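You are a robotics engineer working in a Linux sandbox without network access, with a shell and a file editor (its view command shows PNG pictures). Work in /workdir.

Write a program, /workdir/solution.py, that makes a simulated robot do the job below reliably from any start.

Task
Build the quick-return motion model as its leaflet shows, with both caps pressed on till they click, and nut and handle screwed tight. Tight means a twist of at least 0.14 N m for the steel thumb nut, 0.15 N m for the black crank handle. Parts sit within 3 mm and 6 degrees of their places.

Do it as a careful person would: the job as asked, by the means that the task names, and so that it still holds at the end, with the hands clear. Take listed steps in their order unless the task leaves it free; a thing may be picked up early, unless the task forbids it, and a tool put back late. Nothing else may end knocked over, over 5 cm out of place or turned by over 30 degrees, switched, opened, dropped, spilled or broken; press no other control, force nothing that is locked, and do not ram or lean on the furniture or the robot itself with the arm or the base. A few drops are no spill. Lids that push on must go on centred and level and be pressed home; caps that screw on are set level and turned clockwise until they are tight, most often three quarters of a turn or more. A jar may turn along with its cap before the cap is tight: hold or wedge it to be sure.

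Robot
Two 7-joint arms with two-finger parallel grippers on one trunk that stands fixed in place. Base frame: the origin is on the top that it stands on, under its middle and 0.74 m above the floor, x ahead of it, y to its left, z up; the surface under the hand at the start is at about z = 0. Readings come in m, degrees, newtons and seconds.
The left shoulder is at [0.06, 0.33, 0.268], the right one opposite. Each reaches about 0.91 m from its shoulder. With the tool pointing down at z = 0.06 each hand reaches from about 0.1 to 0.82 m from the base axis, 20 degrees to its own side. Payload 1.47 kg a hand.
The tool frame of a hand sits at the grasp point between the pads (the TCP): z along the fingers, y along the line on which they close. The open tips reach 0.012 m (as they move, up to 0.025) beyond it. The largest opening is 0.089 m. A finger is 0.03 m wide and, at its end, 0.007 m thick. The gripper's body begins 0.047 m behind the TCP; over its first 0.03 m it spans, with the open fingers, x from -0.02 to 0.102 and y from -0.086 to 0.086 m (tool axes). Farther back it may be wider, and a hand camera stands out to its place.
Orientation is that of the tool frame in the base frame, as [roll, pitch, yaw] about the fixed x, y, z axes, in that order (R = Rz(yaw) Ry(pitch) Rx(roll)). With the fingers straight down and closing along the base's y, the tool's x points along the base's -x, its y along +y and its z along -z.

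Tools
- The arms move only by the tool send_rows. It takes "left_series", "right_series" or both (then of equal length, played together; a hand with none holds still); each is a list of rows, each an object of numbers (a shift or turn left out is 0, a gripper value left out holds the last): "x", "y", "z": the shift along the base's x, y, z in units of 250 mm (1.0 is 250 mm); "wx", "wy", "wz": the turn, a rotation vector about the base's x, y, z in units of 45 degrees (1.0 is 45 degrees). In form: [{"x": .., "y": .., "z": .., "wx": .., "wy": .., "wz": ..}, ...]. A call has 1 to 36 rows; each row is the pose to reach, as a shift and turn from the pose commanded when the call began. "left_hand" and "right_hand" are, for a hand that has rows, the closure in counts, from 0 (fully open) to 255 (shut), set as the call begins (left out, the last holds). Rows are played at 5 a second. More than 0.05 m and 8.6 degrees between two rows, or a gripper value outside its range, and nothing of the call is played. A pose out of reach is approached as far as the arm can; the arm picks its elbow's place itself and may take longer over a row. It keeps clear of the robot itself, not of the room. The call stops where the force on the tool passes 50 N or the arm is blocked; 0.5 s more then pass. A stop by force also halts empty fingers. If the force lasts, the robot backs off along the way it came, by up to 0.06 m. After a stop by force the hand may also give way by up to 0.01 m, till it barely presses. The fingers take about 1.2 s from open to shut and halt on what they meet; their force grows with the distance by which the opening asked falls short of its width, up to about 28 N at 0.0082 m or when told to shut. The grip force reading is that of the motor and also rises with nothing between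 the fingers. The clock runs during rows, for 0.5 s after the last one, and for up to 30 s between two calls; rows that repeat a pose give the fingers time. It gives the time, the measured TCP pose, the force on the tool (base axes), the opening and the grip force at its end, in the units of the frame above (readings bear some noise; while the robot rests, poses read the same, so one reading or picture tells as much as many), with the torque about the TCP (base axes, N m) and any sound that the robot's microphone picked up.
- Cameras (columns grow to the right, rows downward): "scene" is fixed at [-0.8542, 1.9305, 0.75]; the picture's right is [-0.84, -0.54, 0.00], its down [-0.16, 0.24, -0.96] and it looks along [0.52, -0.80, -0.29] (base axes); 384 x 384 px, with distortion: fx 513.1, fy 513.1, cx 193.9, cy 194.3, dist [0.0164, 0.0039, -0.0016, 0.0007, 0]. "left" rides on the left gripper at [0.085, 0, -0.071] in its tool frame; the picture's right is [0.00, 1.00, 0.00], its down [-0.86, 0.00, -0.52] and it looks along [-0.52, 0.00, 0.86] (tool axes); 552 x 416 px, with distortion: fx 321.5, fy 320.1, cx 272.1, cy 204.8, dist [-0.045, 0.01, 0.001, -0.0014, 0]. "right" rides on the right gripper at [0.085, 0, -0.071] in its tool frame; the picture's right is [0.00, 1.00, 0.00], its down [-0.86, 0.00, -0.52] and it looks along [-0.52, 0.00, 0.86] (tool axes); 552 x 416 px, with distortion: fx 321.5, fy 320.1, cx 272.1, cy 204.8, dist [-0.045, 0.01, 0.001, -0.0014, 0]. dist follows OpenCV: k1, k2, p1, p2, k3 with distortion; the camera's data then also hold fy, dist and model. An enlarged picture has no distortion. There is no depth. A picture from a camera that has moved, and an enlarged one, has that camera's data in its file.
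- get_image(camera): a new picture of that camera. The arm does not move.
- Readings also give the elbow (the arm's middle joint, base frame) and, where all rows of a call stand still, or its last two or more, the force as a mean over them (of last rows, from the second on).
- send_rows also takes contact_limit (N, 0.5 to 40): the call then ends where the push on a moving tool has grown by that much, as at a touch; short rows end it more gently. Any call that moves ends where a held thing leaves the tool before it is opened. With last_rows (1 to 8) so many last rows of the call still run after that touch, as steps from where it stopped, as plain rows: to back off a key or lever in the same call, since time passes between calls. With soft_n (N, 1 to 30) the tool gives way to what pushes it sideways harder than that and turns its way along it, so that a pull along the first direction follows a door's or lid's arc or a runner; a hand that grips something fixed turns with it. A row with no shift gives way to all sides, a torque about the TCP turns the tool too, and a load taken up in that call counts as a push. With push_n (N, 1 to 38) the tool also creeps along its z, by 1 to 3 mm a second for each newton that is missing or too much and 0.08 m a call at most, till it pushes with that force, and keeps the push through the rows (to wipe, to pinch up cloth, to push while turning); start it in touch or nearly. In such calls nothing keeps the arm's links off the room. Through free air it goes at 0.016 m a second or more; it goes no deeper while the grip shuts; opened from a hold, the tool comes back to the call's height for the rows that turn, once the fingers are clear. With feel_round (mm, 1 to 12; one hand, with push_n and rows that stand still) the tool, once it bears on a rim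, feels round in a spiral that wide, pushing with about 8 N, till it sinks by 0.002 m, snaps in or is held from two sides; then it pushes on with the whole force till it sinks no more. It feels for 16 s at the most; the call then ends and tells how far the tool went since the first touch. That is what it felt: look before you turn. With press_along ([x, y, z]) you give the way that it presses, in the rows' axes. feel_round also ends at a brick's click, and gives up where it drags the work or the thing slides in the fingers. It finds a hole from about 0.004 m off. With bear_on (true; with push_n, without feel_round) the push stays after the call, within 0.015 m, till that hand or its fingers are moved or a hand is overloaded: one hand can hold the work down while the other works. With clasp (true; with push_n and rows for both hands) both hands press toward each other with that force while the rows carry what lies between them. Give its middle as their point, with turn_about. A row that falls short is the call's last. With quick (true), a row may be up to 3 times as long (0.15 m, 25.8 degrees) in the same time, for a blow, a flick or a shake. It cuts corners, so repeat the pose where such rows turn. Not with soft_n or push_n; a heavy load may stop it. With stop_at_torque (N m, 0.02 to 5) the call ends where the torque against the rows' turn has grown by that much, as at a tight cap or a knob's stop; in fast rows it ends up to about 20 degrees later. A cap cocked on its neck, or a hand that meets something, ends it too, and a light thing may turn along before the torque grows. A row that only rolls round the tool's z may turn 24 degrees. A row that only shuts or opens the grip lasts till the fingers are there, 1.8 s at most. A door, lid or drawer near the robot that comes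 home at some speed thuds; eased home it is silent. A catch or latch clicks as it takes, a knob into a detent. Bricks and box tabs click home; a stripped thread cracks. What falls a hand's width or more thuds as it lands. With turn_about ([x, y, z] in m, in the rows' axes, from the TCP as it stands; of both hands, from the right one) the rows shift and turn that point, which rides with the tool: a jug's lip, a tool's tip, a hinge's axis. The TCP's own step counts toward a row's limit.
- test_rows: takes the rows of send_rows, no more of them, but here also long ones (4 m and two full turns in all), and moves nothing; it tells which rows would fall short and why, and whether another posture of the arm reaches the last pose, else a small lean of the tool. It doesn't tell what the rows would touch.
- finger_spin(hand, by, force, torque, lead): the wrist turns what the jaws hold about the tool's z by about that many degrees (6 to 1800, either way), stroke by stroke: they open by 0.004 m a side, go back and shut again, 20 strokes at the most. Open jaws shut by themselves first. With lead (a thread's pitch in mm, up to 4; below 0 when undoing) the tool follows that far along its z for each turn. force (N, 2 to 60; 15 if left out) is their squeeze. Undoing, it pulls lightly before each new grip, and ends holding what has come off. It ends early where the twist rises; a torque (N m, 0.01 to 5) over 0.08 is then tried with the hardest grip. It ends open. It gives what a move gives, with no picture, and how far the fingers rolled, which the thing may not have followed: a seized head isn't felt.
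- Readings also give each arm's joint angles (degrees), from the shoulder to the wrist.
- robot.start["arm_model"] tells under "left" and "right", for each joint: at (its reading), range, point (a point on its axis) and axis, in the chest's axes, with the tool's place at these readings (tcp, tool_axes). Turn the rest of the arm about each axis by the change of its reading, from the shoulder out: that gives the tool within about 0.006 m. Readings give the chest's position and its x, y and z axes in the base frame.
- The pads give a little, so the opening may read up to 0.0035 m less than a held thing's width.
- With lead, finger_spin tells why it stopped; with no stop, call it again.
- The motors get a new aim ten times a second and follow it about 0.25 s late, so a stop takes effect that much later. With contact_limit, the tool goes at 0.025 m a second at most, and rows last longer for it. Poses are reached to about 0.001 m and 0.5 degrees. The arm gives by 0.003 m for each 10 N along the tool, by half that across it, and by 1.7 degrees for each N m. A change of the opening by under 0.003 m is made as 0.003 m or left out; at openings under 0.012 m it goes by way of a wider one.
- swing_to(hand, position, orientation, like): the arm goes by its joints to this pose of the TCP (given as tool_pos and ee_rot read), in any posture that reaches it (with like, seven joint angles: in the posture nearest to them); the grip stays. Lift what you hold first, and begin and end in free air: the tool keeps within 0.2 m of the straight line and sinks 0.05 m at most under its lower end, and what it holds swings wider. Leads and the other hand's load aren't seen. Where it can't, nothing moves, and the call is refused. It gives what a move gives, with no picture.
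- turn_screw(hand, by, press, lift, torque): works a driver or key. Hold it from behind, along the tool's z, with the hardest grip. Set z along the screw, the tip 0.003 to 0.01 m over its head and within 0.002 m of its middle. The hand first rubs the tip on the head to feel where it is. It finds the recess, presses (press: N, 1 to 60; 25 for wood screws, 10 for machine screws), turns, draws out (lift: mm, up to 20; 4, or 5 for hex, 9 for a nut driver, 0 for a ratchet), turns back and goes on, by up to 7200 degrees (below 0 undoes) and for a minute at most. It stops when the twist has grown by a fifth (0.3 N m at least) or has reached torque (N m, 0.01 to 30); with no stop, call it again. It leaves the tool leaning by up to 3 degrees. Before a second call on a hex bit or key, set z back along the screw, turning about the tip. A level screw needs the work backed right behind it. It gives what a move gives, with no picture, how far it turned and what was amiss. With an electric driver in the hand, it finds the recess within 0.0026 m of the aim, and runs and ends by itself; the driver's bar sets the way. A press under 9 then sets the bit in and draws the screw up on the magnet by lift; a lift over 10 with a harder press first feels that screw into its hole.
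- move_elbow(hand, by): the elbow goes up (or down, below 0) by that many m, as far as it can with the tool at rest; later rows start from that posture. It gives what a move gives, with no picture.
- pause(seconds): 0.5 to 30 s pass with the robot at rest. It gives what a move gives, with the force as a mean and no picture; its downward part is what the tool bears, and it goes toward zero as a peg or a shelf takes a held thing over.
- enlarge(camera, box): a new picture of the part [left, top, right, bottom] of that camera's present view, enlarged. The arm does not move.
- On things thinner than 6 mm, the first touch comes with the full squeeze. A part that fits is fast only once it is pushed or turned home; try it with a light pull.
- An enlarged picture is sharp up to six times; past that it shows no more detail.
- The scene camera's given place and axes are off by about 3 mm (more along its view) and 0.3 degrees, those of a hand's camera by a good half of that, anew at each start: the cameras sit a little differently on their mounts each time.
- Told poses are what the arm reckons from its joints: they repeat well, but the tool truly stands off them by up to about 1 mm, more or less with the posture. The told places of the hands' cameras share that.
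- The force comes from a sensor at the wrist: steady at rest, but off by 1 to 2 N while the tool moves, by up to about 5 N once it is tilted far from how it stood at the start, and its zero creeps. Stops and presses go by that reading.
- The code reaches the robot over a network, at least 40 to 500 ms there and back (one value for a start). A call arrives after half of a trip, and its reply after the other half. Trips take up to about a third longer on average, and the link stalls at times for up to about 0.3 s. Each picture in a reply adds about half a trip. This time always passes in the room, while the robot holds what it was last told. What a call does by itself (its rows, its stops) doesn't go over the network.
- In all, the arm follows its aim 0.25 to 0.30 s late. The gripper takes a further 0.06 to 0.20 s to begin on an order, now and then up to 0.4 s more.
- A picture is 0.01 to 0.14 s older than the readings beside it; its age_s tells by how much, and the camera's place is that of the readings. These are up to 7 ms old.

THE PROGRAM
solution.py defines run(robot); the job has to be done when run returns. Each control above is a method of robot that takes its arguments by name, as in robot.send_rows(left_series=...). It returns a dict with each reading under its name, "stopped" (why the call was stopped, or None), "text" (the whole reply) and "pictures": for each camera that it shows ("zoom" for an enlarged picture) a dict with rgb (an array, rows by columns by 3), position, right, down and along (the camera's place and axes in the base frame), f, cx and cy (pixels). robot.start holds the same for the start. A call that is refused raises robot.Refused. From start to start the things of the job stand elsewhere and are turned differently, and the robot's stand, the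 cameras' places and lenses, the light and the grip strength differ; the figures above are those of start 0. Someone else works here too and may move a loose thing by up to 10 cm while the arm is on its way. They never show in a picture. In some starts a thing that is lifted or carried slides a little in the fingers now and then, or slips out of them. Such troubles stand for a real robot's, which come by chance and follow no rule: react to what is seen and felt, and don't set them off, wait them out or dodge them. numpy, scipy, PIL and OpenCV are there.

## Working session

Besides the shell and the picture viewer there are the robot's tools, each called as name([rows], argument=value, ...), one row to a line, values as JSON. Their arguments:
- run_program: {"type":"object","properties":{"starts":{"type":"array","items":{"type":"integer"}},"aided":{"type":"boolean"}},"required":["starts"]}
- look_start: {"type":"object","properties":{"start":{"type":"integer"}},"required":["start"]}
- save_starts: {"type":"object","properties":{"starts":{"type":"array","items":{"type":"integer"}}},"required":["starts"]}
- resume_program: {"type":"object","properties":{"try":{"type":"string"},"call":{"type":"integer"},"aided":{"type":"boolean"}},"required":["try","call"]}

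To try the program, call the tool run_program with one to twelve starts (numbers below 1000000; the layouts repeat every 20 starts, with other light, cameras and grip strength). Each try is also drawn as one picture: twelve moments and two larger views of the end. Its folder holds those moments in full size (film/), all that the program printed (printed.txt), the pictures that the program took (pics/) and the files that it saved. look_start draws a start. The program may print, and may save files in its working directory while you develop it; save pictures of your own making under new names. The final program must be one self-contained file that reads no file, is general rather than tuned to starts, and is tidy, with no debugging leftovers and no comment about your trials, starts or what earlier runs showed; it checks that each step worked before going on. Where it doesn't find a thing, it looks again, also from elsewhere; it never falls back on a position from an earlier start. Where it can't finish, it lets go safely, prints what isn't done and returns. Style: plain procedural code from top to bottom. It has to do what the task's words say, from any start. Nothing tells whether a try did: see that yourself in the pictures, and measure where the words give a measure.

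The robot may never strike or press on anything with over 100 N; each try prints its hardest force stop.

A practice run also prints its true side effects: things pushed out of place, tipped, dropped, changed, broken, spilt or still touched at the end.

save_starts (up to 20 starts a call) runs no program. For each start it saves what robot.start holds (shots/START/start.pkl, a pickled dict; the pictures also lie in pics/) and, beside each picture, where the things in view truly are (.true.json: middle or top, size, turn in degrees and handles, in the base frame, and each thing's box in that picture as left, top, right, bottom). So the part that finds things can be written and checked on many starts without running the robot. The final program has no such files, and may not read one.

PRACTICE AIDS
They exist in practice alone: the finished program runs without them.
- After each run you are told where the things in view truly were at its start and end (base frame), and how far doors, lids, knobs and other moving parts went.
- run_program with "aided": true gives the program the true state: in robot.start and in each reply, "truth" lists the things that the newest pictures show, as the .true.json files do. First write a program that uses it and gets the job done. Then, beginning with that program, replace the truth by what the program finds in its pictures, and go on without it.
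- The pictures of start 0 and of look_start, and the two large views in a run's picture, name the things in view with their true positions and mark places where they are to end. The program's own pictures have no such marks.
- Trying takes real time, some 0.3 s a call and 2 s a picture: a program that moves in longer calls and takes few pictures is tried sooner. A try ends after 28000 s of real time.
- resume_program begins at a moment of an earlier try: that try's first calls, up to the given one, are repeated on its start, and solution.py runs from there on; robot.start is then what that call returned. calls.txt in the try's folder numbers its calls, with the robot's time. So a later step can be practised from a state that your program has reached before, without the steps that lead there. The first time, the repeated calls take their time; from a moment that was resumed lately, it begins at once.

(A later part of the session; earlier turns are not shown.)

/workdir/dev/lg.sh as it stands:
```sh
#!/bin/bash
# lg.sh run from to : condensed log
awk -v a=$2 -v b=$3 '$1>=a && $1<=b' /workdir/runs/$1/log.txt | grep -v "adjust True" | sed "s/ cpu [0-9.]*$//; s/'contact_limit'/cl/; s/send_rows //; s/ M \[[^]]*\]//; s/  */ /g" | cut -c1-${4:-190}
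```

```bash
cd /workdir && cat src/70_job.py
```

```text
# ---------------------------------------------------------------- the seats on the motion board

STEPS = ((WHEEL, 0), (PIN, 0), (ARM, 0), (BLOCK, 0), (RAIL, 0), (RAIL, 1), (RAM, 0), (LINK, 0), (CAP, 0), (CAP, 1),
         (HANDLE, 0), (NUT, 0), (DOUBLE_ARROW, 0), (CURVED_ARROW, 0))


def placed(cell, kind):
    return [thing for thing in cell.things if thing.placed and thing.kind is kind]


def open_steps(cell):
    """The steps of the leaflet that are still to do, in its order."""
    return [(kind, number) for kind, number in STEPS if len(placed(cell, kind)) <= number]


def seat_of(cell, kind, number):
    """Where the part belongs, as things now stand.

    marks: the points that decide the place; bases: the parts that carry them; depth: how far the part goes down
    from the first touch; lean: how far the tool may lean; short: how far the part may slide down by itself;
    proud: how high it stands till it is made fast; play: how far it may lie off along its own axes;
    sag, slant: how much lower and how far turned it may look while it is loose;
    entry, cant: the shift and turn with which it is first set on; hold_down: the force that steadies the slotted arm;
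    release: how far the fingers open to let go.
    """
    def seat(at, level, angle, marks, depth, bases=(), **special):
        usual = dict(lean=32, short=2, proud=0, play=(0, 0, 0), sag=0, slant=5, entry=np.zeros(3), cant=np.eye(3),
                     hold_down=0, release=6)
        return Record(pose=cell.board.pose @ pose((*at, level), turn(Z, angle)), depth=depth, **usual | special,
                      marks=place(cell.board.pose, [(*spot, z) for spot, z in marks]),
                      bases=[thing for base in bases for thing in placed(cell, base)])

    def spot_on(base, point):
        return place(inverse(cell.board.pose) @ placed(cell, base)[0].pose, point)[:2]

    on_board, fastener = cell.board.pose[:3, :2], dict(lean=8, short=0, play=(5, 5, 0), slant=10)
    if kind is WHEEL:
        return seat(AXLE, WHEEL_LEVEL, 90, [(AXLE, 33), (TIMING_HOLE, BOARD_TOP)], 16)
    if kind is PIN:
        hole = spot_on(WHEEL, (-33, 0, 8))
        return seat(TIMING_HOLE, 8, 0, [(hole, 27), (AXLE, 37)], 19, [WHEEL], lean=47, short=13,
                    entry=on_board @ (hole - TIMING_HOLE))
    if kind is RAIL:
        x = RAIL_TRACKS[number]
        return seat((x, RAIL_MIDDLE), BOARD_TOP, 90, [((x, RAIL_MIDDLE + y), 26) for y in (-48, 48)], 12)
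    if kind is DOUBLE_ARROW:
        pegs = [(np.add(ARROW_PLACE, (0, y)), 23) for y in (-22, 22)]
        return seat(ARROW_PLACE, BOARD_TOP, 90, pegs, 9, lean=47, short=4)
    if kind is CURVED_ARROW:
        return seat(AXLE, BOARD_TOP, 0, [(polar(64, angle, AXLE), 23) for angle in (-125, -80)], 9, short=4, release=4)
    if kind is NUT:
        return seat(PIVOT, 45, 0, [(PIVOT, 53)], 10, proud=8, **fastener)
    crank = spot_on(WHEEL, (CRANK, 0, 38))
    if kind is ARM:
        return seat(PIVOT, ARM_LEVEL, heading(crank - PIVOT), [(PIVOT, 53), (crank, 53)], 20, [WHEEL])
    if kind is HANDLE:
        return seat(crank, 47, 0, [(crank, 54)], 10, [WHEEL], proud=3, **fastener)
    tip = spot_on(ARM, (ARM_LENGTH, 0, 23))
    if kind is BLOCK:
        return seat(crank, ARM_LEVEL, heading(tip - PIVOT), [(crank, 53)], 20, [WHEEL, ARM], lean=17, short=5)
    ram = np.array([RAM_TRACK, 0]) if kind is RAM else spot_on(RAM, (0, 0, 44))
    linked = np.array([ram[0], tip[1] - np.sqrt(LINK_LENGTH ** 2 - (ram[0] - tip[0]) ** 2)])
    if kind is RAM:
        marks = [(tip, 57)] + [((x, linked[1]), 30) for x in RAIL_TRACKS]
        return seat(linked, BOARD_TOP, 90, marks, 14, [ARM], short=6, play=(10, 0, 0))
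    if kind is LINK:
        return seat((tip + linked) / 2, LINK_LEVEL, heading(tip - linked), [(tip, 57), (ram, 57)], 17, [ARM, RAM],
                    entry=on_board @ (ram - linked), cant=turn(np.cross(on_board @ unit(tip - linked), Z), 4.5),
                    hold_down=15, sag=4, slant=9)
    cap = fastener | dict(proud=2, lean=32 if len(cell.spots) > 3 else 8)  # a leaning hand is the last resort
    if number == 0:
        return seat(tip, 52, 0, [(tip, 57)], 8, [ARM, LINK], hold_down=34, **cap)
    return seat(ram, 52, 0, [(ram, 57)], 8, [RAM], **cap)


def nearest_place(seat, frame):
    """The seat's pose, slid toward the frame as far as its play allows."""
    return seat.pose @ pose(np.clip(place(inverse(seat.pose), frame[:3, 3]), np.negative(seat.play), seat.play))


def sits_on(seat, thing, distance):
    """Whether the part lies within the distance of its seat."""
    frame = nearest_place(seat, thing.pose)
    sag = np.clip(place(frame, thing.kind.model.centre)[2] - middle_of(thing)[2], 0, seat.sag)
    return same_pose(thing.kind, shifted(thing.pose, sag * Z), frame, distance, seat.slant)


def fit_built(thing, frame, views, others):
    """The merit and the pose of a part of the model that stood at the frame, and may have slid or turned as it is free to."""
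    model, best = thing.kind.model, (-1, frame)
    spreads = ((2, 2, 1), (0.15, 0.15, 0.5)) if thing.kind is BOARD else ((1, 1, 0.7), (0.4, 0.4, 1.5))
    for step in (0, -1, 1, -2, 2, -3, 3, -4, 4)[:1 if thing.kind is BOARD else None]:
        guess = frame @ (pose(3 * step * X) if thing.kind is RAM else pose(axes=turn(Z, step * 100 / model.radius)))
        fit = refine(model, guess, views, (2, 1, 0.5, 0.3), others, belief(guess, *spreads))
        best = max(best, (support(model, fit, views, others).edges - 0.04 * (step != 0), fit), key=lambda pair: pair[0])
        if best[0] > 0.6:
            break
    return best


def refit_assembly(cell, bases, views):
    """Fits the motion board and the given parts on it to the views; tells whether they are as expected.

    If the part that was fitted last is amiss, its step is opened again.
    """
    built = [thing for thing in standing(cell) if thing.placed or thing is cell.board]

    def fit_all(shift):
        poses, merits = {thing: shifted(thing.pose, shift) for thing in built}, []
        for thing in [cell.board] + bases:
            others = [(other.kind.model, poses[other]) for other in built if other is not thing and other.placed]
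            merit, frame = fit_built(thing, poses[thing], views, others)
            change = frame @ inverse(poses[thing])
            poses.update({other: change @ poses[other] for other in (built if thing is cell.board else [thing])})
            merits.append(merit)
        return merits[1:] or merits, poses

    merits, poses = fit_all(np.zeros(3))
    if np.mean(merits) < 0.45:
        merits, poses = max([(merits, poses)] + [fit_all(shift) for shift in (3 * X, -3 * X, 3 * Y, -3 * Y)],
                            key=lambda fit: np.mean(fit[0]))
    if min(merits) > 0.28:
        for thing, frame in poses.items():
            thing.pose = frame
    elif len(bases) > 1 and bases[-1] is cell.latest and merits[0] > 0.45:
        cell.latest.placed = False
    return min(merits) > 0.28


def views_of_seat(cell, hand, tool, marks, margin):
    """Two pictures of the marks from poses near the given one of the tool."""
    ahead, options = unit(tool[:3, 0] * (1, 1, 0)), []
    points = (marks[:, None] + 6 * np.array([X, -X, Y, -Y, Z / 2, -Z])).reshape(-1, 3)
    for x, y, z in itertools.product(range(-75, 76, 25), (0, -25, 25, -45, 45, -70, 70), (20, 45, 75)):
        stop = shifted(tool, x * ahead + y * np.cross(Z, ahead) + z * Z)
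        options.append((1.5 * share_in_view(hand, stop, points) - np.linalg.norm((x, y, z)) / 300, hand, stop))
    return two_views(cell, options, marks, margin, 4.5)


def true_up(cell):
    """Notes the wheel and the slotted arm as on their axles, from which their fits may have drifted."""
    for kind, at, level in ((WHEEL, AXLE, WHEEL_LEVEL), (ARM, PIVOT, ARM_LEVEL)):
        for thing in placed(cell, kind):
            thing.pose = pose(place(cell.board.pose, (*at, level)), thing.pose[:3, :3])


def find_board_again(cell):
    x, y = cell.board.pose[:2, 3]
    for spots in ([(x + 50, y - 90, 0), (x + 50, y + 90, 0)], [(380, cell.middle + y, 20) for y in (-250, 0, 250)]):
        if find_board(cell, overviews(cell, spots)):
            return True
    return False


# ---------------------------------------------------------------- fitting the parts

FASTENERS, SCREWED, TIGHT, PITCH = (CAP, NUT, HANDLE), (NUT, HANDLE), 0.22, 1.0


def lenient(seat):
    """The seat with more leeway for the hand."""
    return altered(seat, short=seat.short + 2, lean=seat.lean + 6)


def seating_now(cell, hand, seat):
    """The way to seat the part as it is held, with more leeway than when the grasp was chosen."""
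    return seating(hand, hand.load.kind, hand.in_hand, hand.grip_width, lenient(seat),
                   surroundings(standing(cell), seat.pose[:3, 3]), reach_checker(cell))


def canted(seat, tool):
    return turned_about(tool, seat.pose[:3, 3], seat.cant)


def line_up(cell, hand, number):
    """Brings the held part to just above its seat; gives the seat and the tool's pose at it, or None."""
    def tool_at_seat():
        return seat.pose @ way.alike @ inverse(hand.in_hand)

    kind = hand.load.kind
    seat = seat_of(cell, kind, number)
    way = seating_now(cell, hand, seat)
    if way is None:
        return None
    views = views_of_seat(cell, hand, shifted(tool_at_seat(), seat.depth * Z), seat.marks, 24)
    if len(views) < 2:
        return None
    if not refit_assembly(cell, seat.bases, views):
        find_board_again(cell)
        return None
    seat = seat_of(cell, kind, number)
    above = seat.entry + (seat.depth + 5) * Z
    if not travel(cell, hand, shifted(tool_at_seat(), above + 10 * Z), tool_at_seat()):
        return None
    measure_load(cell, hand)
    way = seating_now(cell, hand, seat)
    if way is None:
        return None
    tool, seat.short = tool_at_seat(), way.short
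    if turn_size(tool[:3, :3] @ hand.tool[:3, :3].T) > 3 and not travel(cell, hand, shifted(tool, above + 10 * Z), tool):
        return None
    return (seat, tool) if adjust(cell, hand, shifted(canted(seat, tool), above)) else None


def wiggle(cell, hand, angle):
    """Turns the held part a little about its axis and back, pressing it lightly down."""
    axes, middle = hand.tool[:3, :3], place(hand.tool @ hand.in_hand, (0, 0, 0))
    move(cell, hand, turned_about(hand.tool, middle, turn(Z, angle)), 1, push_n=3, press_along=[0, 0, -1],
         stop_at_torque=0.08)
    move(cell, hand, turned_about(hand.tool, middle, axes @ hand.tool[:3, :3].T), 1, rest=8, push_n=4,
         press_along=[0, 0, -1])


def probe(cell, hand, goal, shifts):
    """Lowers the held part to the goal, shifted by the first of the shifts with which it doesn't land on something.

    It gives that shift, or None.
    """
    rise = (hand.tool[2, 3] - goal[2, 3]) * Z
    for shift in shifts:
        if np.any(shift):
            adjust(cell, hand, shifted(goal, shift + rise))
        if advance(cell, hand, shifted(goal, shift), -Z, 20, 6) < 1.6:
            return shift
        adjust(cell, hand, shifted(goal, shift + rise))
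    return None


def set_in(cell, hand, seat, tool):
    """Starts a part that has two things to join: it enters the one that can move, and draws it into line with the other."""
    along, across = 1.7 * seat.pose[:3, :2].T
    shifts = [0 * along, along, -along, 2 * along, -2 * along]
    first = probe(cell, hand, shifted(canted(seat, tool), seat.entry + 13 * Z), shifts[:3] + [across, -across] + shifts[3:])
    if first is None:
        return False
    adjust(cell, hand, shifted(canted(seat, tool), first + 13 * Z))
    if hand.load.kind is LINK:
        second = probe(cell, hand, shifted(canted(seat, tool), first + 8 * Z), shifts)
        return second is not None and adjust(cell, hand, shifted(tool, first + second + 8 * Z))
    return True


def slide_on(cell, hand, seat, tool):
    """Lowers the held part onto its seat, feeling for it if it catches; tells whether it went on.

    The pins that take the link and the caps give way to feeling, so for them a fresh look is tried first.
    """
    def height():
        return hand.tool[2, 3] - tool[2, 3] - seat.short - seat.proud

    kind = hand.load.kind
    if (kind is LINK or np.linalg.norm(seat.entry) > 0.4) and not set_in(cell, hand, seat, tool):
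        return False
    advance(cell, hand, shifted(tool, (seat.short - 2) * Z), -Z, 30, 5)
    for _ in range(2):
        if height() > 2:
            press(cell, hand, 10, 10)
        if height() > 3 and (kind not in (LINK, CAP) or cell.misses > 1):
            press(cell, hand, 10, 1, feel_round=3)
    for angle in (8, -8) if kind is BLOCK else ():
        if -0.5 < height() < 4:
            wiggle(cell, hand, angle)
    return height() < 2.5


def steady_arm(cell, hand, seat):
    """Has the other hand bear on the slotted arm beside its pivot, so that it can't tip when its far end is pressed."""
    helper, way = other_hand(cell, hand), seating_now(cell, hand, seat)
    joints = reach(cell, hand, seat.pose @ way.alike @ inverse(hand.in_hand), hand.width, spare=SPARE)
    angle = None if joints is None else steadying(hand, joints, hand.width, helper, bearing_postures(cell, helper))
    if angle is None or not travel(cell, helper, bearing_pose(cell, angle, HOVER), bearing_pose(cell, angle, 0), 1):
        return False
    if not refit_assembly(cell, [], [look(cell, helper, place(cell.board.pose, [(*PIVOT, 40)]), 50, 3.5)]):
        find_board_again(cell)
        return False
    set_fingers(cell, helper, 0)
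    helper.bearing = True
    if not adjust(cell, helper, bearing_pose(cell, angle, 30)):
        return False
    advance(cell, helper, bearing_pose(cell, angle, -2), -Z, 14, 8)
    for force in (8, 15, 22, 27, 31, 34):
        if force <= seat.hold_down:
            bear_down(cell, helper, force)
    return abs(helper.tool[2, 3] - bearing_pose(cell, angle, 0)[2, 3]) < 3 and helper.force[2] > seat.hold_down - 8


def press_on(cell, hand, seat):
    """Presses on the top of a cap with the finger tips till it clicks; tells whether it did."""
    lean = 15 * round(np.degrees(np.arcsin(hand.tool[2, 0])) / 15) * (seat.lean > 15)
    top = tips_at(place(seat.pose, (0, 0, 13)), pointing_down(heading(hand.tool[:3, 0]), lean))
    move(cell, hand, shifted(hand.tool, 28 * Z), 5)
    set_fingers(cell, hand, 0)
    if adjust(cell, hand, shifted(top, 10 * Z)):
        hand.bearing = True
        advance(cell, hand, shifted(top, -2 * Z), -Z, 14, 4)
        for force in (8, 12, 16, 20, 24, 28, 31, 34, 37):
            if "snap" not in cell.heard:
                bear_down(cell, hand, force)
    return "snap" in cell.heard


def screw_on(cell, hand, seat):
    """Turns the held nut or handle down; tells whether it got tight, and notes whether the strokes were cut short."""
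    level = (seat.pose @ inverse(hand.in_hand))[2, 3]
    release(hand)
    for _ in range(6):
        reply = take_readings(cell, cell.robot.finger_spin(hand=hand.name, by=1800, force=25, torque=TIGHT, lead=PITCH))
        if reply["stopped"] or hand.tool[2, 3] < level - 3:
            break
    tight = "torque" in str(reply["stopped"])
    cell.cut_short = bool(reply["stopped"]) and not tight
    return tight


def make_fast(cell, hand, seat):
    """Lets go of the part on its seat, screwing or pressing it home if it is a fastener; tells whether it is fast."""
    kind = hand.load.kind
    fast = kind not in SCREWED or screw_on(cell, hand, seat)
    let_go(cell, hand, hand.grip_width + seat.release)
    fast = press_on(cell, hand, seat) if kind is CAP else fast
    lift_off(cell, hand)
    return fast


def true_pose(cell, thing, frame, views):
    """The pose of a part on the model that the views bear out best, from the given one upward, and its merit."""
    model, others = thing.kind.model, screens(cell, thing)
    guesses = [shifted(frame, rise * Z) for rise in (0, 4, 8, 13)]
    if model.radius > 30:
        guesses += [turned_about(frame, place(frame, (end, *model.centre[1:])), turn(frame[:3, 1], side * 450 / model.radius))
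                    for end, side in zip(model.bounds[:, 0], (-0.5, 0.5))]
    guesses += [frame @ pose(x * X) for x in (-7, -3.5, 3.5, 7) if thing.kind is RAM]
    fits = [refine(model, guess, views, (2, 1, 0.5, 0.3), others, belief(guess, (2, 2, 2), (2, 2, 3))) for guess in guesses]
    merits = [support(model, fit, views, others).edges - 0.03 * (number > 0) for number, fit in enumerate(fits)]
    return fits[np.argmax(merits)], max(merits)


def check_seated(cell, hand, thing, seat):
    """Looks whether the part sits on its seat, and notes where it is; one that felt tight has the benefit of the doubt."""
    kind = thing.kind
    views = views_of_seat(cell, hand, shifted(hand.tool, -45 * Z), place(seat.pose, kind.cloud[::len(kind.cloud) // 9]), 8)
    thing.pose, merit = true_pose(cell, thing, seat.pose, views) if len(views) == 2 else (seat.pose, 0)
    if merit < 0.3:
        thing.pose = seat.pose
        return kind in FASTENERS
    if not sits_on(seat, thing, 2.8):
        return False
    frame, others = nearest_place(seat, thing.pose), screens(cell, thing)
    thing.pose = refine(kind.model, frame, views, (2, 1, 0.5, 0.3), others, belief(frame, (1.5, 1.5, 0.1), (0.1, 0.1, 2)))
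    return True


def judge(cell, hand, thing, seat, fast):
    """Notes whether the part that the hand has let go is in its place; the click vouches for a cap."""
    if fast or thing.kind in SCREWED:
        thing.pose = seat.pose
        thing.placed = (thing.kind is CAP or check_seated(cell, hand, thing, seat)) and fast


def attach(cell, hand, number):
    """Puts the held part on; gives its seat, or None if it didn't go on."""
    aim = line_up(cell, hand, number)
    if aim is None:
        return None
    seat, tool = aim
    cell.heard = ""
    if slide_on(cell, hand, seat, tool) or "snap" in cell.heard:
        return seat
    cell.misses += 1
    move(cell, hand, shifted(hand.tool, (seat.depth + 20) * Z), 4)
    measure_load(cell, hand)
    return None


def install(cell, hand, number):
    """Fits the held part, with the other hand's help where it is needed."""
    thing, helper = hand.load, other_hand(cell, hand)
    seat = seat_of(cell, thing.kind, number)
    seat = attach(cell, hand, number) if not seat.hold_down or steady_arm(cell, hand, seat) else None
    fast = seat is not None and make_fast(cell, hand, seat)
    if helper.bearing:
        lift_off(cell, helper)
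    if seat is not None:
        judge(cell, hand, thing, seat, fast)


def is_on_thread(thing, seat):
    return (thing.kind in SCREWED and thing.pose is not None
            and same_pose(thing.kind, thing.pose, nearest_place(seat, thing.pose), 10, 15))


def lies_on_model(cell, thing):
    return not (thing.placed or thing.kind.fixed) and over_model(standing(cell), middle_of(thing)[None])[0]


def uncover(cell, thing):
    """Takes the last fitted part off again to get at one that has dropped in among the others; tells whether it did."""
    done = [step for step in STEPS if step not in open_steps(cell)]
    if not lies_on_model(cell, thing) or not done or done[-1][0] not in (ARM, RAIL, RAM, LINK):
        return False
    seat = seat_of(cell, *done[-1])
    cover = min(placed(cell, done[-1][0]), key=lambda part: np.linalg.norm((part.pose - seat.pose)[:3, 3]))
    plan = plan_pick(cell, cover, seat)
    if plan is None or not grip(cell, cover, plan):
        return False
    cover.placed = False
    lift(cell, plan.hand)
    return True


def fetch(cell, thing, seat):
    """Finds the part and picks it up, or frees it if it can't be picked up; tells whether anything could be done.

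    A nut or handle on its thread is turned on if that was cut short, and else taken off again.
    """
    if not (is_on_thread(thing, seat) and sum(hand.fumbles for hand in cell.hands) < 3) and not locate(cell, thing):
        return False
    if thing.kind not in FASTENERS and sits_on(seat, thing, 2.2):
        thing.pose, thing.placed = nearest_place(seat, thing.pose), True
        return True
    plan = plan_pick(cell, thing, lenient(seat) if len(cell.spots) > 3 else seat)
    if not cell.cramped and (plan is None or plan.hand.fumbles) and \
            min(np.linalg.norm((middle_of(thing) - hand.points[0])[:2]) for hand in cell.hands) < 260:
        cell.cramped = True
        plan = plan_pick(cell, thing, seat)
    if plan is None:
        return any(remedy(cell, thing) for remedy in ((shove, uncover) if len(cell.shoved) < 4 else (uncover, shove)))
    hand = plan.hand
    if not grip(cell, thing, plan):
        hand.fumbles += 1
    elif is_on_thread(thing, seat) and cell.cut_short:
        judge(cell, hand, thing, seat, make_fast(cell, hand, seat))
    else:
        if is_on_thread(thing, seat):
            take_readings(cell, cell.robot.finger_spin(hand=hand.name, by=-1800, force=40, torque=2 * TIGHT, lead=-PITCH))
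        lift(cell, hand)
    return True


def next_move(cell, thing, number):
    """Does what the part's state calls for; tells whether anything could be done.

    Another part that lies loose on the model is taken away first.
    """
    hand, seat = holder_of(cell, thing), seat_of(cell, thing.kind, number)
    stray = next((other for other in standing(cell) if other is not thing and lies_on_model(cell, other)), None)
    busy = next((arm for arm in cell.hands if arm.load is not None and (arm is not hand or stray is not None)), None)
    if busy is not None:
        put_down(cell, busy)
    elif stray is not None:
        return fetch(cell, stray, altered(seat, lean=-np.inf))
    elif hand is None:
        return fetch(cell, thing, seat)
    elif seating_now(cell, hand, seat) is not None:
        install(cell, hand, number)
    elif abs(hand.in_hand[1, 2]) < 0.5 or not hand_over(cell, hand, seat):
        put_down(cell, hand)
    return True


def fit_part(cell, kind, number):
    """Fetches a part of the kind and fits it, trying again after a mishap; tells whether the work can go on."""
    thing = min((thing for thing in cell.things if thing.kind is kind and not thing.placed),
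                key=lambda thing: thing.pose is None)
    cell.misses, cell.spots, cell.shoved, cell.cramped, cell.cut_short = 0, [], [], False, False
    for hand in cell.hands:
        hand.fumbles = 0
    standstills = 0
    for attempt in range(30):
        true_up(cell)
        for hand in cell.hands if attempt % 6 == 0 or standstills else ():
            hand.shunned.clear()
        try:
            standstills += not next_move(cell, thing, number)
        except Slip as slip:
            clear_after_slip(cell, *slip.args)
        except cell.robot.Refused:
            continue
        if (kind, number) not in open_steps(cell)[:1]:
            cell.latest = thing if thing.placed else None
            return True
        if standstills == 3:
            break
    return False


def clear_away(cell):
    """Puts down what a hand still holds, and takes both hands back from the work."""
    for hand in sorted(cell.hands, key=lambda hand: not hand.bearing):
        hand.shunned.clear()
        with contextlib.suppress(Slip, cell.robot.Refused):
            if hand.bearing:
                lift_off(cell, hand)
            for _ in range(4):
                if hand.load is not None:
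                    put_down(cell, hand)
            for goal in parking_poses(hand):
                if travel(cell, hand, goal):
                    break


def run(robot):
    cell = new_cell(robot)
    if take_stock(cell):
        for _ in range(2 * len(STEPS)):
            if not open_steps(cell) or not fit_part(cell, *open_steps(cell)[0]):
                break
    clear_away(cell)
    if open_steps(cell):
        print("Not fitted:", ", ".join(kind.name for kind, _ in open_steps(cell)))
    else:
        print("The model is built: both caps clicked, and the nut and the handle are tight.")
```

```bash
cd /workdir && dev/lg.sh 056_start145 218 262 230; cat src/45_travel.py
```

```text
 221 317 inspect slide block True [164.3 233.4 5.6] s0.65 err [0.3 0.4 0.6] tilt 0/0
 221 317 plan left cost 4.03 open +18 pitch 15 lean 15 yaw -106 at [ 9.3 -0. 4.9]
 227 335 advance left 0.0 F [0.2 0.2 0.4] off [0.42, -0.42]
 228 336 grip True w 20.0/20.0
 229 338 . {} | row 7 (left hand): the held thing left the tool {} at [164.8 235.1 48.9] F [0.2, 0.3, 0.2] w 0.0 rot [-179.9, 15.0, -105.5] 
 231 341 CLEAR_AFTER_SLIP None
 235 350 inspect slide block True [173.7 232.8 4.8] s0.61 err [-0.3 -0.2 -0.2] tilt 0/0
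 235 350 plan left cost 4.06 open +18 pitch 15 lean 15 yaw 19 at [-9.1 0. 5.9]
 242 365 advance left -0.1 F [-0.1 0.5 0.5] off [0.25, -0.08]
 243 367 grip True w 20.0/20.0
 246 371 load e0.76 d [-0.05, -0.02, -0.07] [-0. 0.4 0. ] err [-0.2 0.1 -0.1] tilt 1/0
 246 371 REFUSED swing_to it found no way there; nothing moved
 246 371 REFUSED swing_to it found no way there; nothing moved
 247 374 REFUSED swing_to it found no way there; nothing moved
 247 374 REFUSED swing_to it found no way there; nothing moved
 247 374 REFUSED swing_to it found no way there; nothing moved
 248 375 REFUSED swing_to it found no way there; nothing moved
 248 375 REFUSED swing_to it found no way there; nothing moved
 248 375 REFUSED swing_to it found no way there; nothing moved
 249 377 REFUSED swing_to it found no way there; nothing moved
 249 377 TRAVEL FAILED left [260.3 153.7 320.2] -> [326.1 -12.9 107.4] lean 15 yaw -166
 249 377 REFUSED swing_to it found no way there; nothing moved
 249 377 REFUSED swing_to it found no way there; nothing moved
 249 377 REFUSED swing_to it found no way there; nothing moved
 249 377 REFUSED swing_to it found no way there; nothing moved
 249 377 REFUSED swing_to it found no way there; nothing moved
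 249 377 ELBOW left follow travel [ 19.6 -5. 10.1 110.8 -167.9 -84.2 -133.3] [ 54.3 7.7 -27.1 103.3 -176.1 -69.9 -154. ]
 250 384 REFUSED swing_to it found no way there; nothing moved
 250 384 REFUSED swing_to it found no way there; nothing moved
 250 384 REFUSED swing_to it found no way there; nothing moved
 250 384 REFUSED swing_to it found no way there; nothing moved
 250 384 REFUSED swing_to it found no way there; nothing moved
 250 384 REFUSED swing_to it found no way there; nothing moved
 251 385 REFUSED swing_to it found no way there; nothing moved
 251 385 TRAVEL FAILED left [370.2 150.3 260.5] -> [350.4 -7. 107.4] lean 15 yaw -166
 251 385 REFUSED swing_to it found no way there; nothing moved
 251 385 REFUSED swing_to it found no way there; nothing moved
 251 385 REFUSED swing_to it found no way there; nothing moved
 251 385 REFUSED swing_to it found no way there; nothing moved
 252 387 REFUSED swing_to it found no way there; nothing moved
 252 387 REFUSED swing_to it found no way there; nothing moved
 253 388 REFUSED swing_to it found no way there; nothing moved
 253 388 REFUSED swing_to it found no way there; nothing moved
 254 389 REFUSED swing_to it found no way there; nothing moved
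 254 389 REFUSED swing_to it found no way there; nothing moved
 254 389 REFUSED swing_to it found no way there; nothing moved
 254 389 REFUSED swing_to it found no way there; nothing moved
 255 390 REFUSED swing_to it found no way there; nothing moved
 255 390 REFUSED swing_to it found no way there; nothing moved
 256 391 REFUSED swing_to it found no way there; nothing moved
 256 391 REFUSED swing_to it found no way there; nothing moved
 256 391 REFUSED swing_to it found no way there; nothing moved
 256 391 TRAVEL FAILED left [369.3 150.3 259.6] -> [320.2 11.4 107.4] lean 15 yaw -166
 256 391 REFUSED swing_to it found no way there; nothing moved
 256 391 REFUSED swing_to it found no way there; nothing moved
 256 391 REFUSED swing_to it found no way there; nothing moved
 256 391 REFUSED swing_to it found no way there; nothing moved
 256 391 REFUSED swing_to it found no way there; nothing moved
 257 393 REFUSED swing_to it found no way there; nothing moved
 257 393 REFUSED swing_to it found no way there; nothing moved
 258 394 REFUSED swing_to it found no way there; nothing moved
 258 394 REFUSED swing_to it found no way there; nothing moved
 258 394 REFUSED swing_to it found no way there; nothing moved
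 258 394 REFUSED swing_to it found no way there; nothing moved
 258 394 REFUSED swing_to it found no way there; nothing moved
 258 394 REFUSED swing_to it found no way there; nothing moved
 259 396 REFUSED swing_to it found no way there; nothing moved
 259 396 REFUSED swing_to it found no way there; nothing moved
 260 397 REFUSED swing_to it found no way there; nothing moved
 260 397 TRAVEL FAILED left [370.4 150.4 260.6] -> [332. -37.2 107.4] lean 15 yaw -166
 260 397 REFUSED swing_to it found no way there; nothing moved
 260 397 REFUSED swing_to it found no way there; nothing moved
 260 397 REFUSED swing_to it found no way there; nothing moved
 260 397 REFUSED swing_to it found no way there; nothing moved
 260 397 REFUSED swing_to it found no way there; nothing moved
 260 397 REFUSED swing_to it found no way there; nothing moved
 260 397 REFUSED swing_to it found no way there; nothing moved
 260 397 REFUSED swing_to it found no way there; nothing moved
 260 397 REFUSED swing_to it found no way there; nothing moved
 260 397 REFUSED swing_to it found no way there; nothing moved
 260 397 REFUSED swing_to it found no way there; nothing moved
 260 397 REFUSED swing_to it found no way there; nothing moved
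 260 397 REFUSED swing_to it found no way there; nothing moved
 260 397 REFUSED swing_to it found no way there; nothing moved
 260 397 REFUSED swing_to it found no way there; nothing moved
 260 397 REFUSED swing_to it found no way there; nothing moved
 260 397 REFUSED swing_to it found no way there; nothing moved
 260 397 REFUSED swing_to it found no way there; nothing moved
 260 397 TRAVEL FAILED left [370.4 150.4 260.6] -> [315.4 30.8 107.4] lean 15 yaw -166
 260 397 REFUSED swing_to it found no way there; nothing moved
 260 397 REFUSED swing_to it found no way there; nothing moved
 260 397 REFUSED swing_to it found no way there; nothing moved
 260 397 REFUSED swing_to it found no way there; nothing moved
 260 397 REFUSED swing_to it found no way there; nothing moved
 260 397 REFUSED swing_to it found no way there; nothing moved
 260 397 REFUSED swing_to it found no way there; nothing moved
 260 397 REFUSED swing_to it found no way there; nothing moved
 260 397 REFUSED swing_to it found no way there; nothing moved
 260 397 REFUSED swing_to it found no way there; nothing moved
 260 397 REFUSED swing_to it found no way there; nothing moved
 260 397 REFUSED swing_to it found no way there; nothing moved
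 260 397 REFUSED swing_to it found no way there; nothing moved
 260 397 REFUSED swing_to it found no way there; nothing moved
 260 397 REFUSED swing_to it found no way there; nothing moved
 260 397 REFUSED swing_to it found no way there; nothing moved
 260 397 REFUSED swing_to it found no way there; nothing moved
 260 397 REFUSED swing_to it found no way there; nothing moved
 260 397 TRAVEL FAILED left [370.4 150.4 260.6] -> [336.7 -56.6 107.4] lean 15 yaw -166
 260 397 REFUSED swing_to it found no way there; nothing moved
 260 397 REFUSED swing_to it found no way there; nothing moved
 260 397 REFUSED swing_to it found no way there; nothing moved
 260 397 REFUSED swing_to it found no way there; nothing moved
 261 403 REFUSED swing_to it found no way there; nothing moved
 261 403 REFUSED swing_to it found no way there; nothing moved
 262 404 REFUSED swing_to it found no way there; nothing moved
 262 404 REFUSED swing_to it found no way there; nothing moved
# ---------------------------------------------------------------- getting about

ASIDE = ((0, 110, 70), (90, 60, 110), (40, 240, 140))
PARKING = ((400, 340, 320), (350, 500, 320), (220, 620, 320), (330, 340, 440), (60, 700, 330), (470, 400, 420))


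def standing(cell):
    """The things whose place is known and that no hand holds."""
    return [thing for thing in cell.things if thing.pose is not None and all(thing is not h.load for h in cell.hands)]


def screens(cell, thing):
    """The models and poses of the fitted parts, which may hide some of the thing."""
    return [(other.kind.model, other.pose) for other in standing(cell) if other.placed and other is not thing]


def surroundings(things, near=None):
    """What a hand must not touch, all or near a point: points on the things, and the boards as slabs."""
    points = np.vstack([np.zeros((0, 3))] + [place(thing.pose, thing.kind.cloud) for thing in things])
    return Record(points=points if near is None else points[np.linalg.norm(points - near, axis=1) < 190],
                  slabs=[(inverse(thing.pose), thing.kind.slab[None]) for thing in things if thing.kind.slab is not None])


def boxes_gap(around, frame, boxes):
    """How far boxes in the frame stay from the table and the surroundings; 10 stands for more."""
    corners = place(frame, box_corners(boxes).reshape(-1, 3))
    gap = min([10.0, corners[:, 2].min()] + [box_gaps(slab, place(back, corners)).min() for back, slab in around.slabs])
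    points = place(inverse(frame), around.points[around.points[:, 2] > corners[:, 2].min() - gap])
    for group in (boxes[:6], boxes[6:]):
        if gap > 0 and len(group):
            near = points[((points > group[:, 0].min(0) - gap) & (points < group[:, 1].max(0) + gap)).all(1)]
            gap = min(gap, box_gaps(group, near).min(initial=gap))
    return gap


def hand_gap(around, tool, width, margin=0.0):
    """How far the hand stays from the surroundings when it is grown sideways by the margin."""
    return boxes_gap(around, tool, hand_boxes(round(width)) + np.array([[-margin, -margin, 0], [margin, margin, 0]]))


def is_free(around, hand, tool, margin):
    """Whether the hand and what it holds keep the margin from the surroundings."""
    if hand.load is not None:
        frame, kind = tool @ hand.in_hand, hand.load.kind
        lowest = place(frame, kind.cloud[::10])[:, 2].min()
        points = place(inverse(frame), around.points[around.points[:, 2] > lowest - margin])
        if lowest < BOARD_TOP + margin or inside(kind.model.bodies, points, 2.9).any():
            return False
    return hand_gap(around, tool, hand.width) > margin


def steps_between(first, last):
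    count = 2 + int(np.abs((last - first) * (1, 1, 1, 1, 0.5, 0.5, 0.5)).max() / 3)
    return np.linspace(first, last, count + 1)[1:]


def way_is_clear(cell, hand, around, first, last):
    """Whether the arm can go by its joints from one posture to the other, past the other arm if that has to stay."""
    other, top = other_hand(cell, hand), around.points[:, 2].max(initial=60) + 20
    margin = min(4.0, room_gap(cell, hand, hand.joints, hand.width) - 1)
    for joints in steps_between(first, last):
        tool = arm_chain(hand, joints)[0]
        if room_gap(cell, hand, joints, hand.width) < margin or \
                (other.bearing and arms_gap(hand, joints, other, other.joints) < APART / 2) or \
                (hand_points(hand, tool, hand.width)[:, 2].min() < top and not is_free(around, hand, tool, 3)):
            return False
    return True


def detours(hand, tool, joints):
    """Stops out from the arm's base, above the pose and toward the arm's own side, in the same posture.

    They come as lists of (tool pose, joint angles).
    """
    lowest, out = hand_points(hand, tool, hand.width)[:, 2].min(), (tool[:3, 3] - hand.points[0]) * (1, 1, 0)
    shifts = [120 * unit(out) + 50 * Z] * bool(np.linalg.norm(out) < 200)
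    shifts += [(level - lowest) * Z for level in (110, 200, 290) if level > lowest + 10]
    vias = [shifted(tool, shift) for shift in shifts + [(x, y * hand.outward, z) for x, y, z in ASIDE]]
    stops = [(via, posture(hand, via, joints)) for via in vias]
    return [[]] + [[stop] for stop in stops if stop[1] is not None]


def routes(cell, hand, goal, joints):
    """Clear ways to the goal, the most direct first, as lists of (tool pose, joint angles)."""
    around = surroundings(standing(cell))

    @functools.cache
    def is_clear(first, last):
        return way_is_clear(cell, hand, around, np.array(first), np.array(last))

    def ways():
        yield []
        leaves, comes = detours(hand, hand.tool, hand.joints), detours(hand, goal, joints)
        for i, k in sorted(itertools.product(range(len(leaves)), range(len(comes))), key=sum)[1:]:
            yield leaves[i] + comes[k]
        for (x, y, z), yaw in itertools.product(((370, 150, 260), (380, 300, 380)), (0, 70, -70)):
            station = pose((x, y * hand.outward, z), pointing_down(yaw))
            for leave, come in itertools.product(leaves[:3], comes[:3]):
                yield leave + [(station, posture(hand, station, rough_posture(hand, station)))] + come

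    for vias in ways():
        postures = [hand.joints] + [angles for _, angles in vias] + [joints]
        if all(angles is not None for angles in postures) and \
                all(is_clear(tuple(a), tuple(b)) for a, b in zip(postures, postures[1:])):
            yield vias + [(goal, joints)]


def postures_along(hand, way):
    stops = [hand.joints] + [joints for _, joints in way]
    return [joints for a, b in zip(stops, stops[1:]) for joints in steps_between(a, b)[::-2]]


def parking_poses(hand):
    return [pose((x, y * hand.outward, z), pointing_down(heading((x - 60, (y - 330) * hand.outward)))) for x, y, z in PARKING]


def back_away(cell, hand):
    """Shifts the tool a little, without turning it, to where its arm is farther from the other; tells whether it did."""
    other, around = other_hand(cell, hand), surroundings(standing(cell))

    def gap(joints):
        return arms_gap(hand, joints, other, other.joints)

    goals = [shifted(hand.tool, shift) for shift in itertools.product((-80, 0, 80), (-80, 0, 80), (0, 60))]
    stops = [(goal, posture(hand, goal, hand.joints)) for goal in goals]
    for goal, joints in sorted((stop for stop in stops if stop[1] is not None), key=lambda stop: -gap(stop[1])):
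        if gap(joints) > gap(hand.joints) + 15 and min(map(gap, steps_between(hand.joints, joints))) > gap(hand.joints) - 3 \
                and way_is_clear(cell, hand, around, hand.joints, joints):
            return follow(cell, hand, [(goal, joints)])
    return False


def make_room(cell, hand, postures):
    """Parks the other arm if it is in the way of these postures; tells whether they are free."""
    other = other_hand(cell, hand)

    def gap(other_joints):
        return min(arms_gap(hand, joints, other, other_joints) for joints in postures)

    if other.bearing or gap(other.joints) > 25:
        return True
    while arms_gap(hand, hand.joints, other, other.joints) < 90 and back_away(cell, other):
        continue
    stops = [(goal, reach(cell, other, goal, other.width, margin=20)) for goal in parking_poses(other)]
    stops = [(min(gap(joints), 70), goal, joints) for goal, joints in stops if joints is not None]
    for room, goal, joints in sorted(stops, key=lambda stop: -stop[0]):
        for way in itertools.islice(routes(cell, other, goal, joints), 12 * (room > 25)):
            if min(arms_gap(other, angles, hand, hand.joints) for angles in postures_along(other, way)) > \
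                    min(15, arms_gap(other, other.joints, hand, hand.joints) - 3) and follow(cell, other, way):
                return True
    return False


def follow(cell, hand, way):
    """Swings the arm from stop to stop; a short leg that it won't swing is gone gently in a straight line."""
    for goal, joints in way:
        try:
            stopped = swing(cell, hand, goal, joints)["stopped"]
        except cell.robot.Refused:
            stopped = (not is_close(hand, goal) or np.abs(joints - hand.joints)[:4].max() > 40
                       or move(cell, hand, goal, 5, contact_limit=8)["stopped"])
        if stopped:
            return False
    return np.linalg.norm(hand.tool[:3, 3] - way[-1][0][:3, 3]) < 5


def travel(cell, hand, goal, final=None, width=None):
    """Takes the tool to the goal through free air; tells whether it got there. A posture that fails is shunned.

    The posture suits the final pose, if one is given, to which the tool is to go on with that width of opening.
    """
    final, stops = (goal, []) if final is None else (final, [(goal, hand.width), (final @ BACK, hand.width)])
    for _ in range(3):
        joints, began = reach(cell, hand, final, width or hand.width, stops=stops), hand.joints
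        if joints is None:
            break
        for way in itertools.islice(routes(cell, hand, goal, posture(hand, goal, joints)), 6):
            if make_room(cell, hand, postures_along(hand, way)) and follow(cell, hand, way):
                return True
            if np.abs(hand.joints - began).max() > 1:
                break
        hand.shunned.append(joints)
    return False
```

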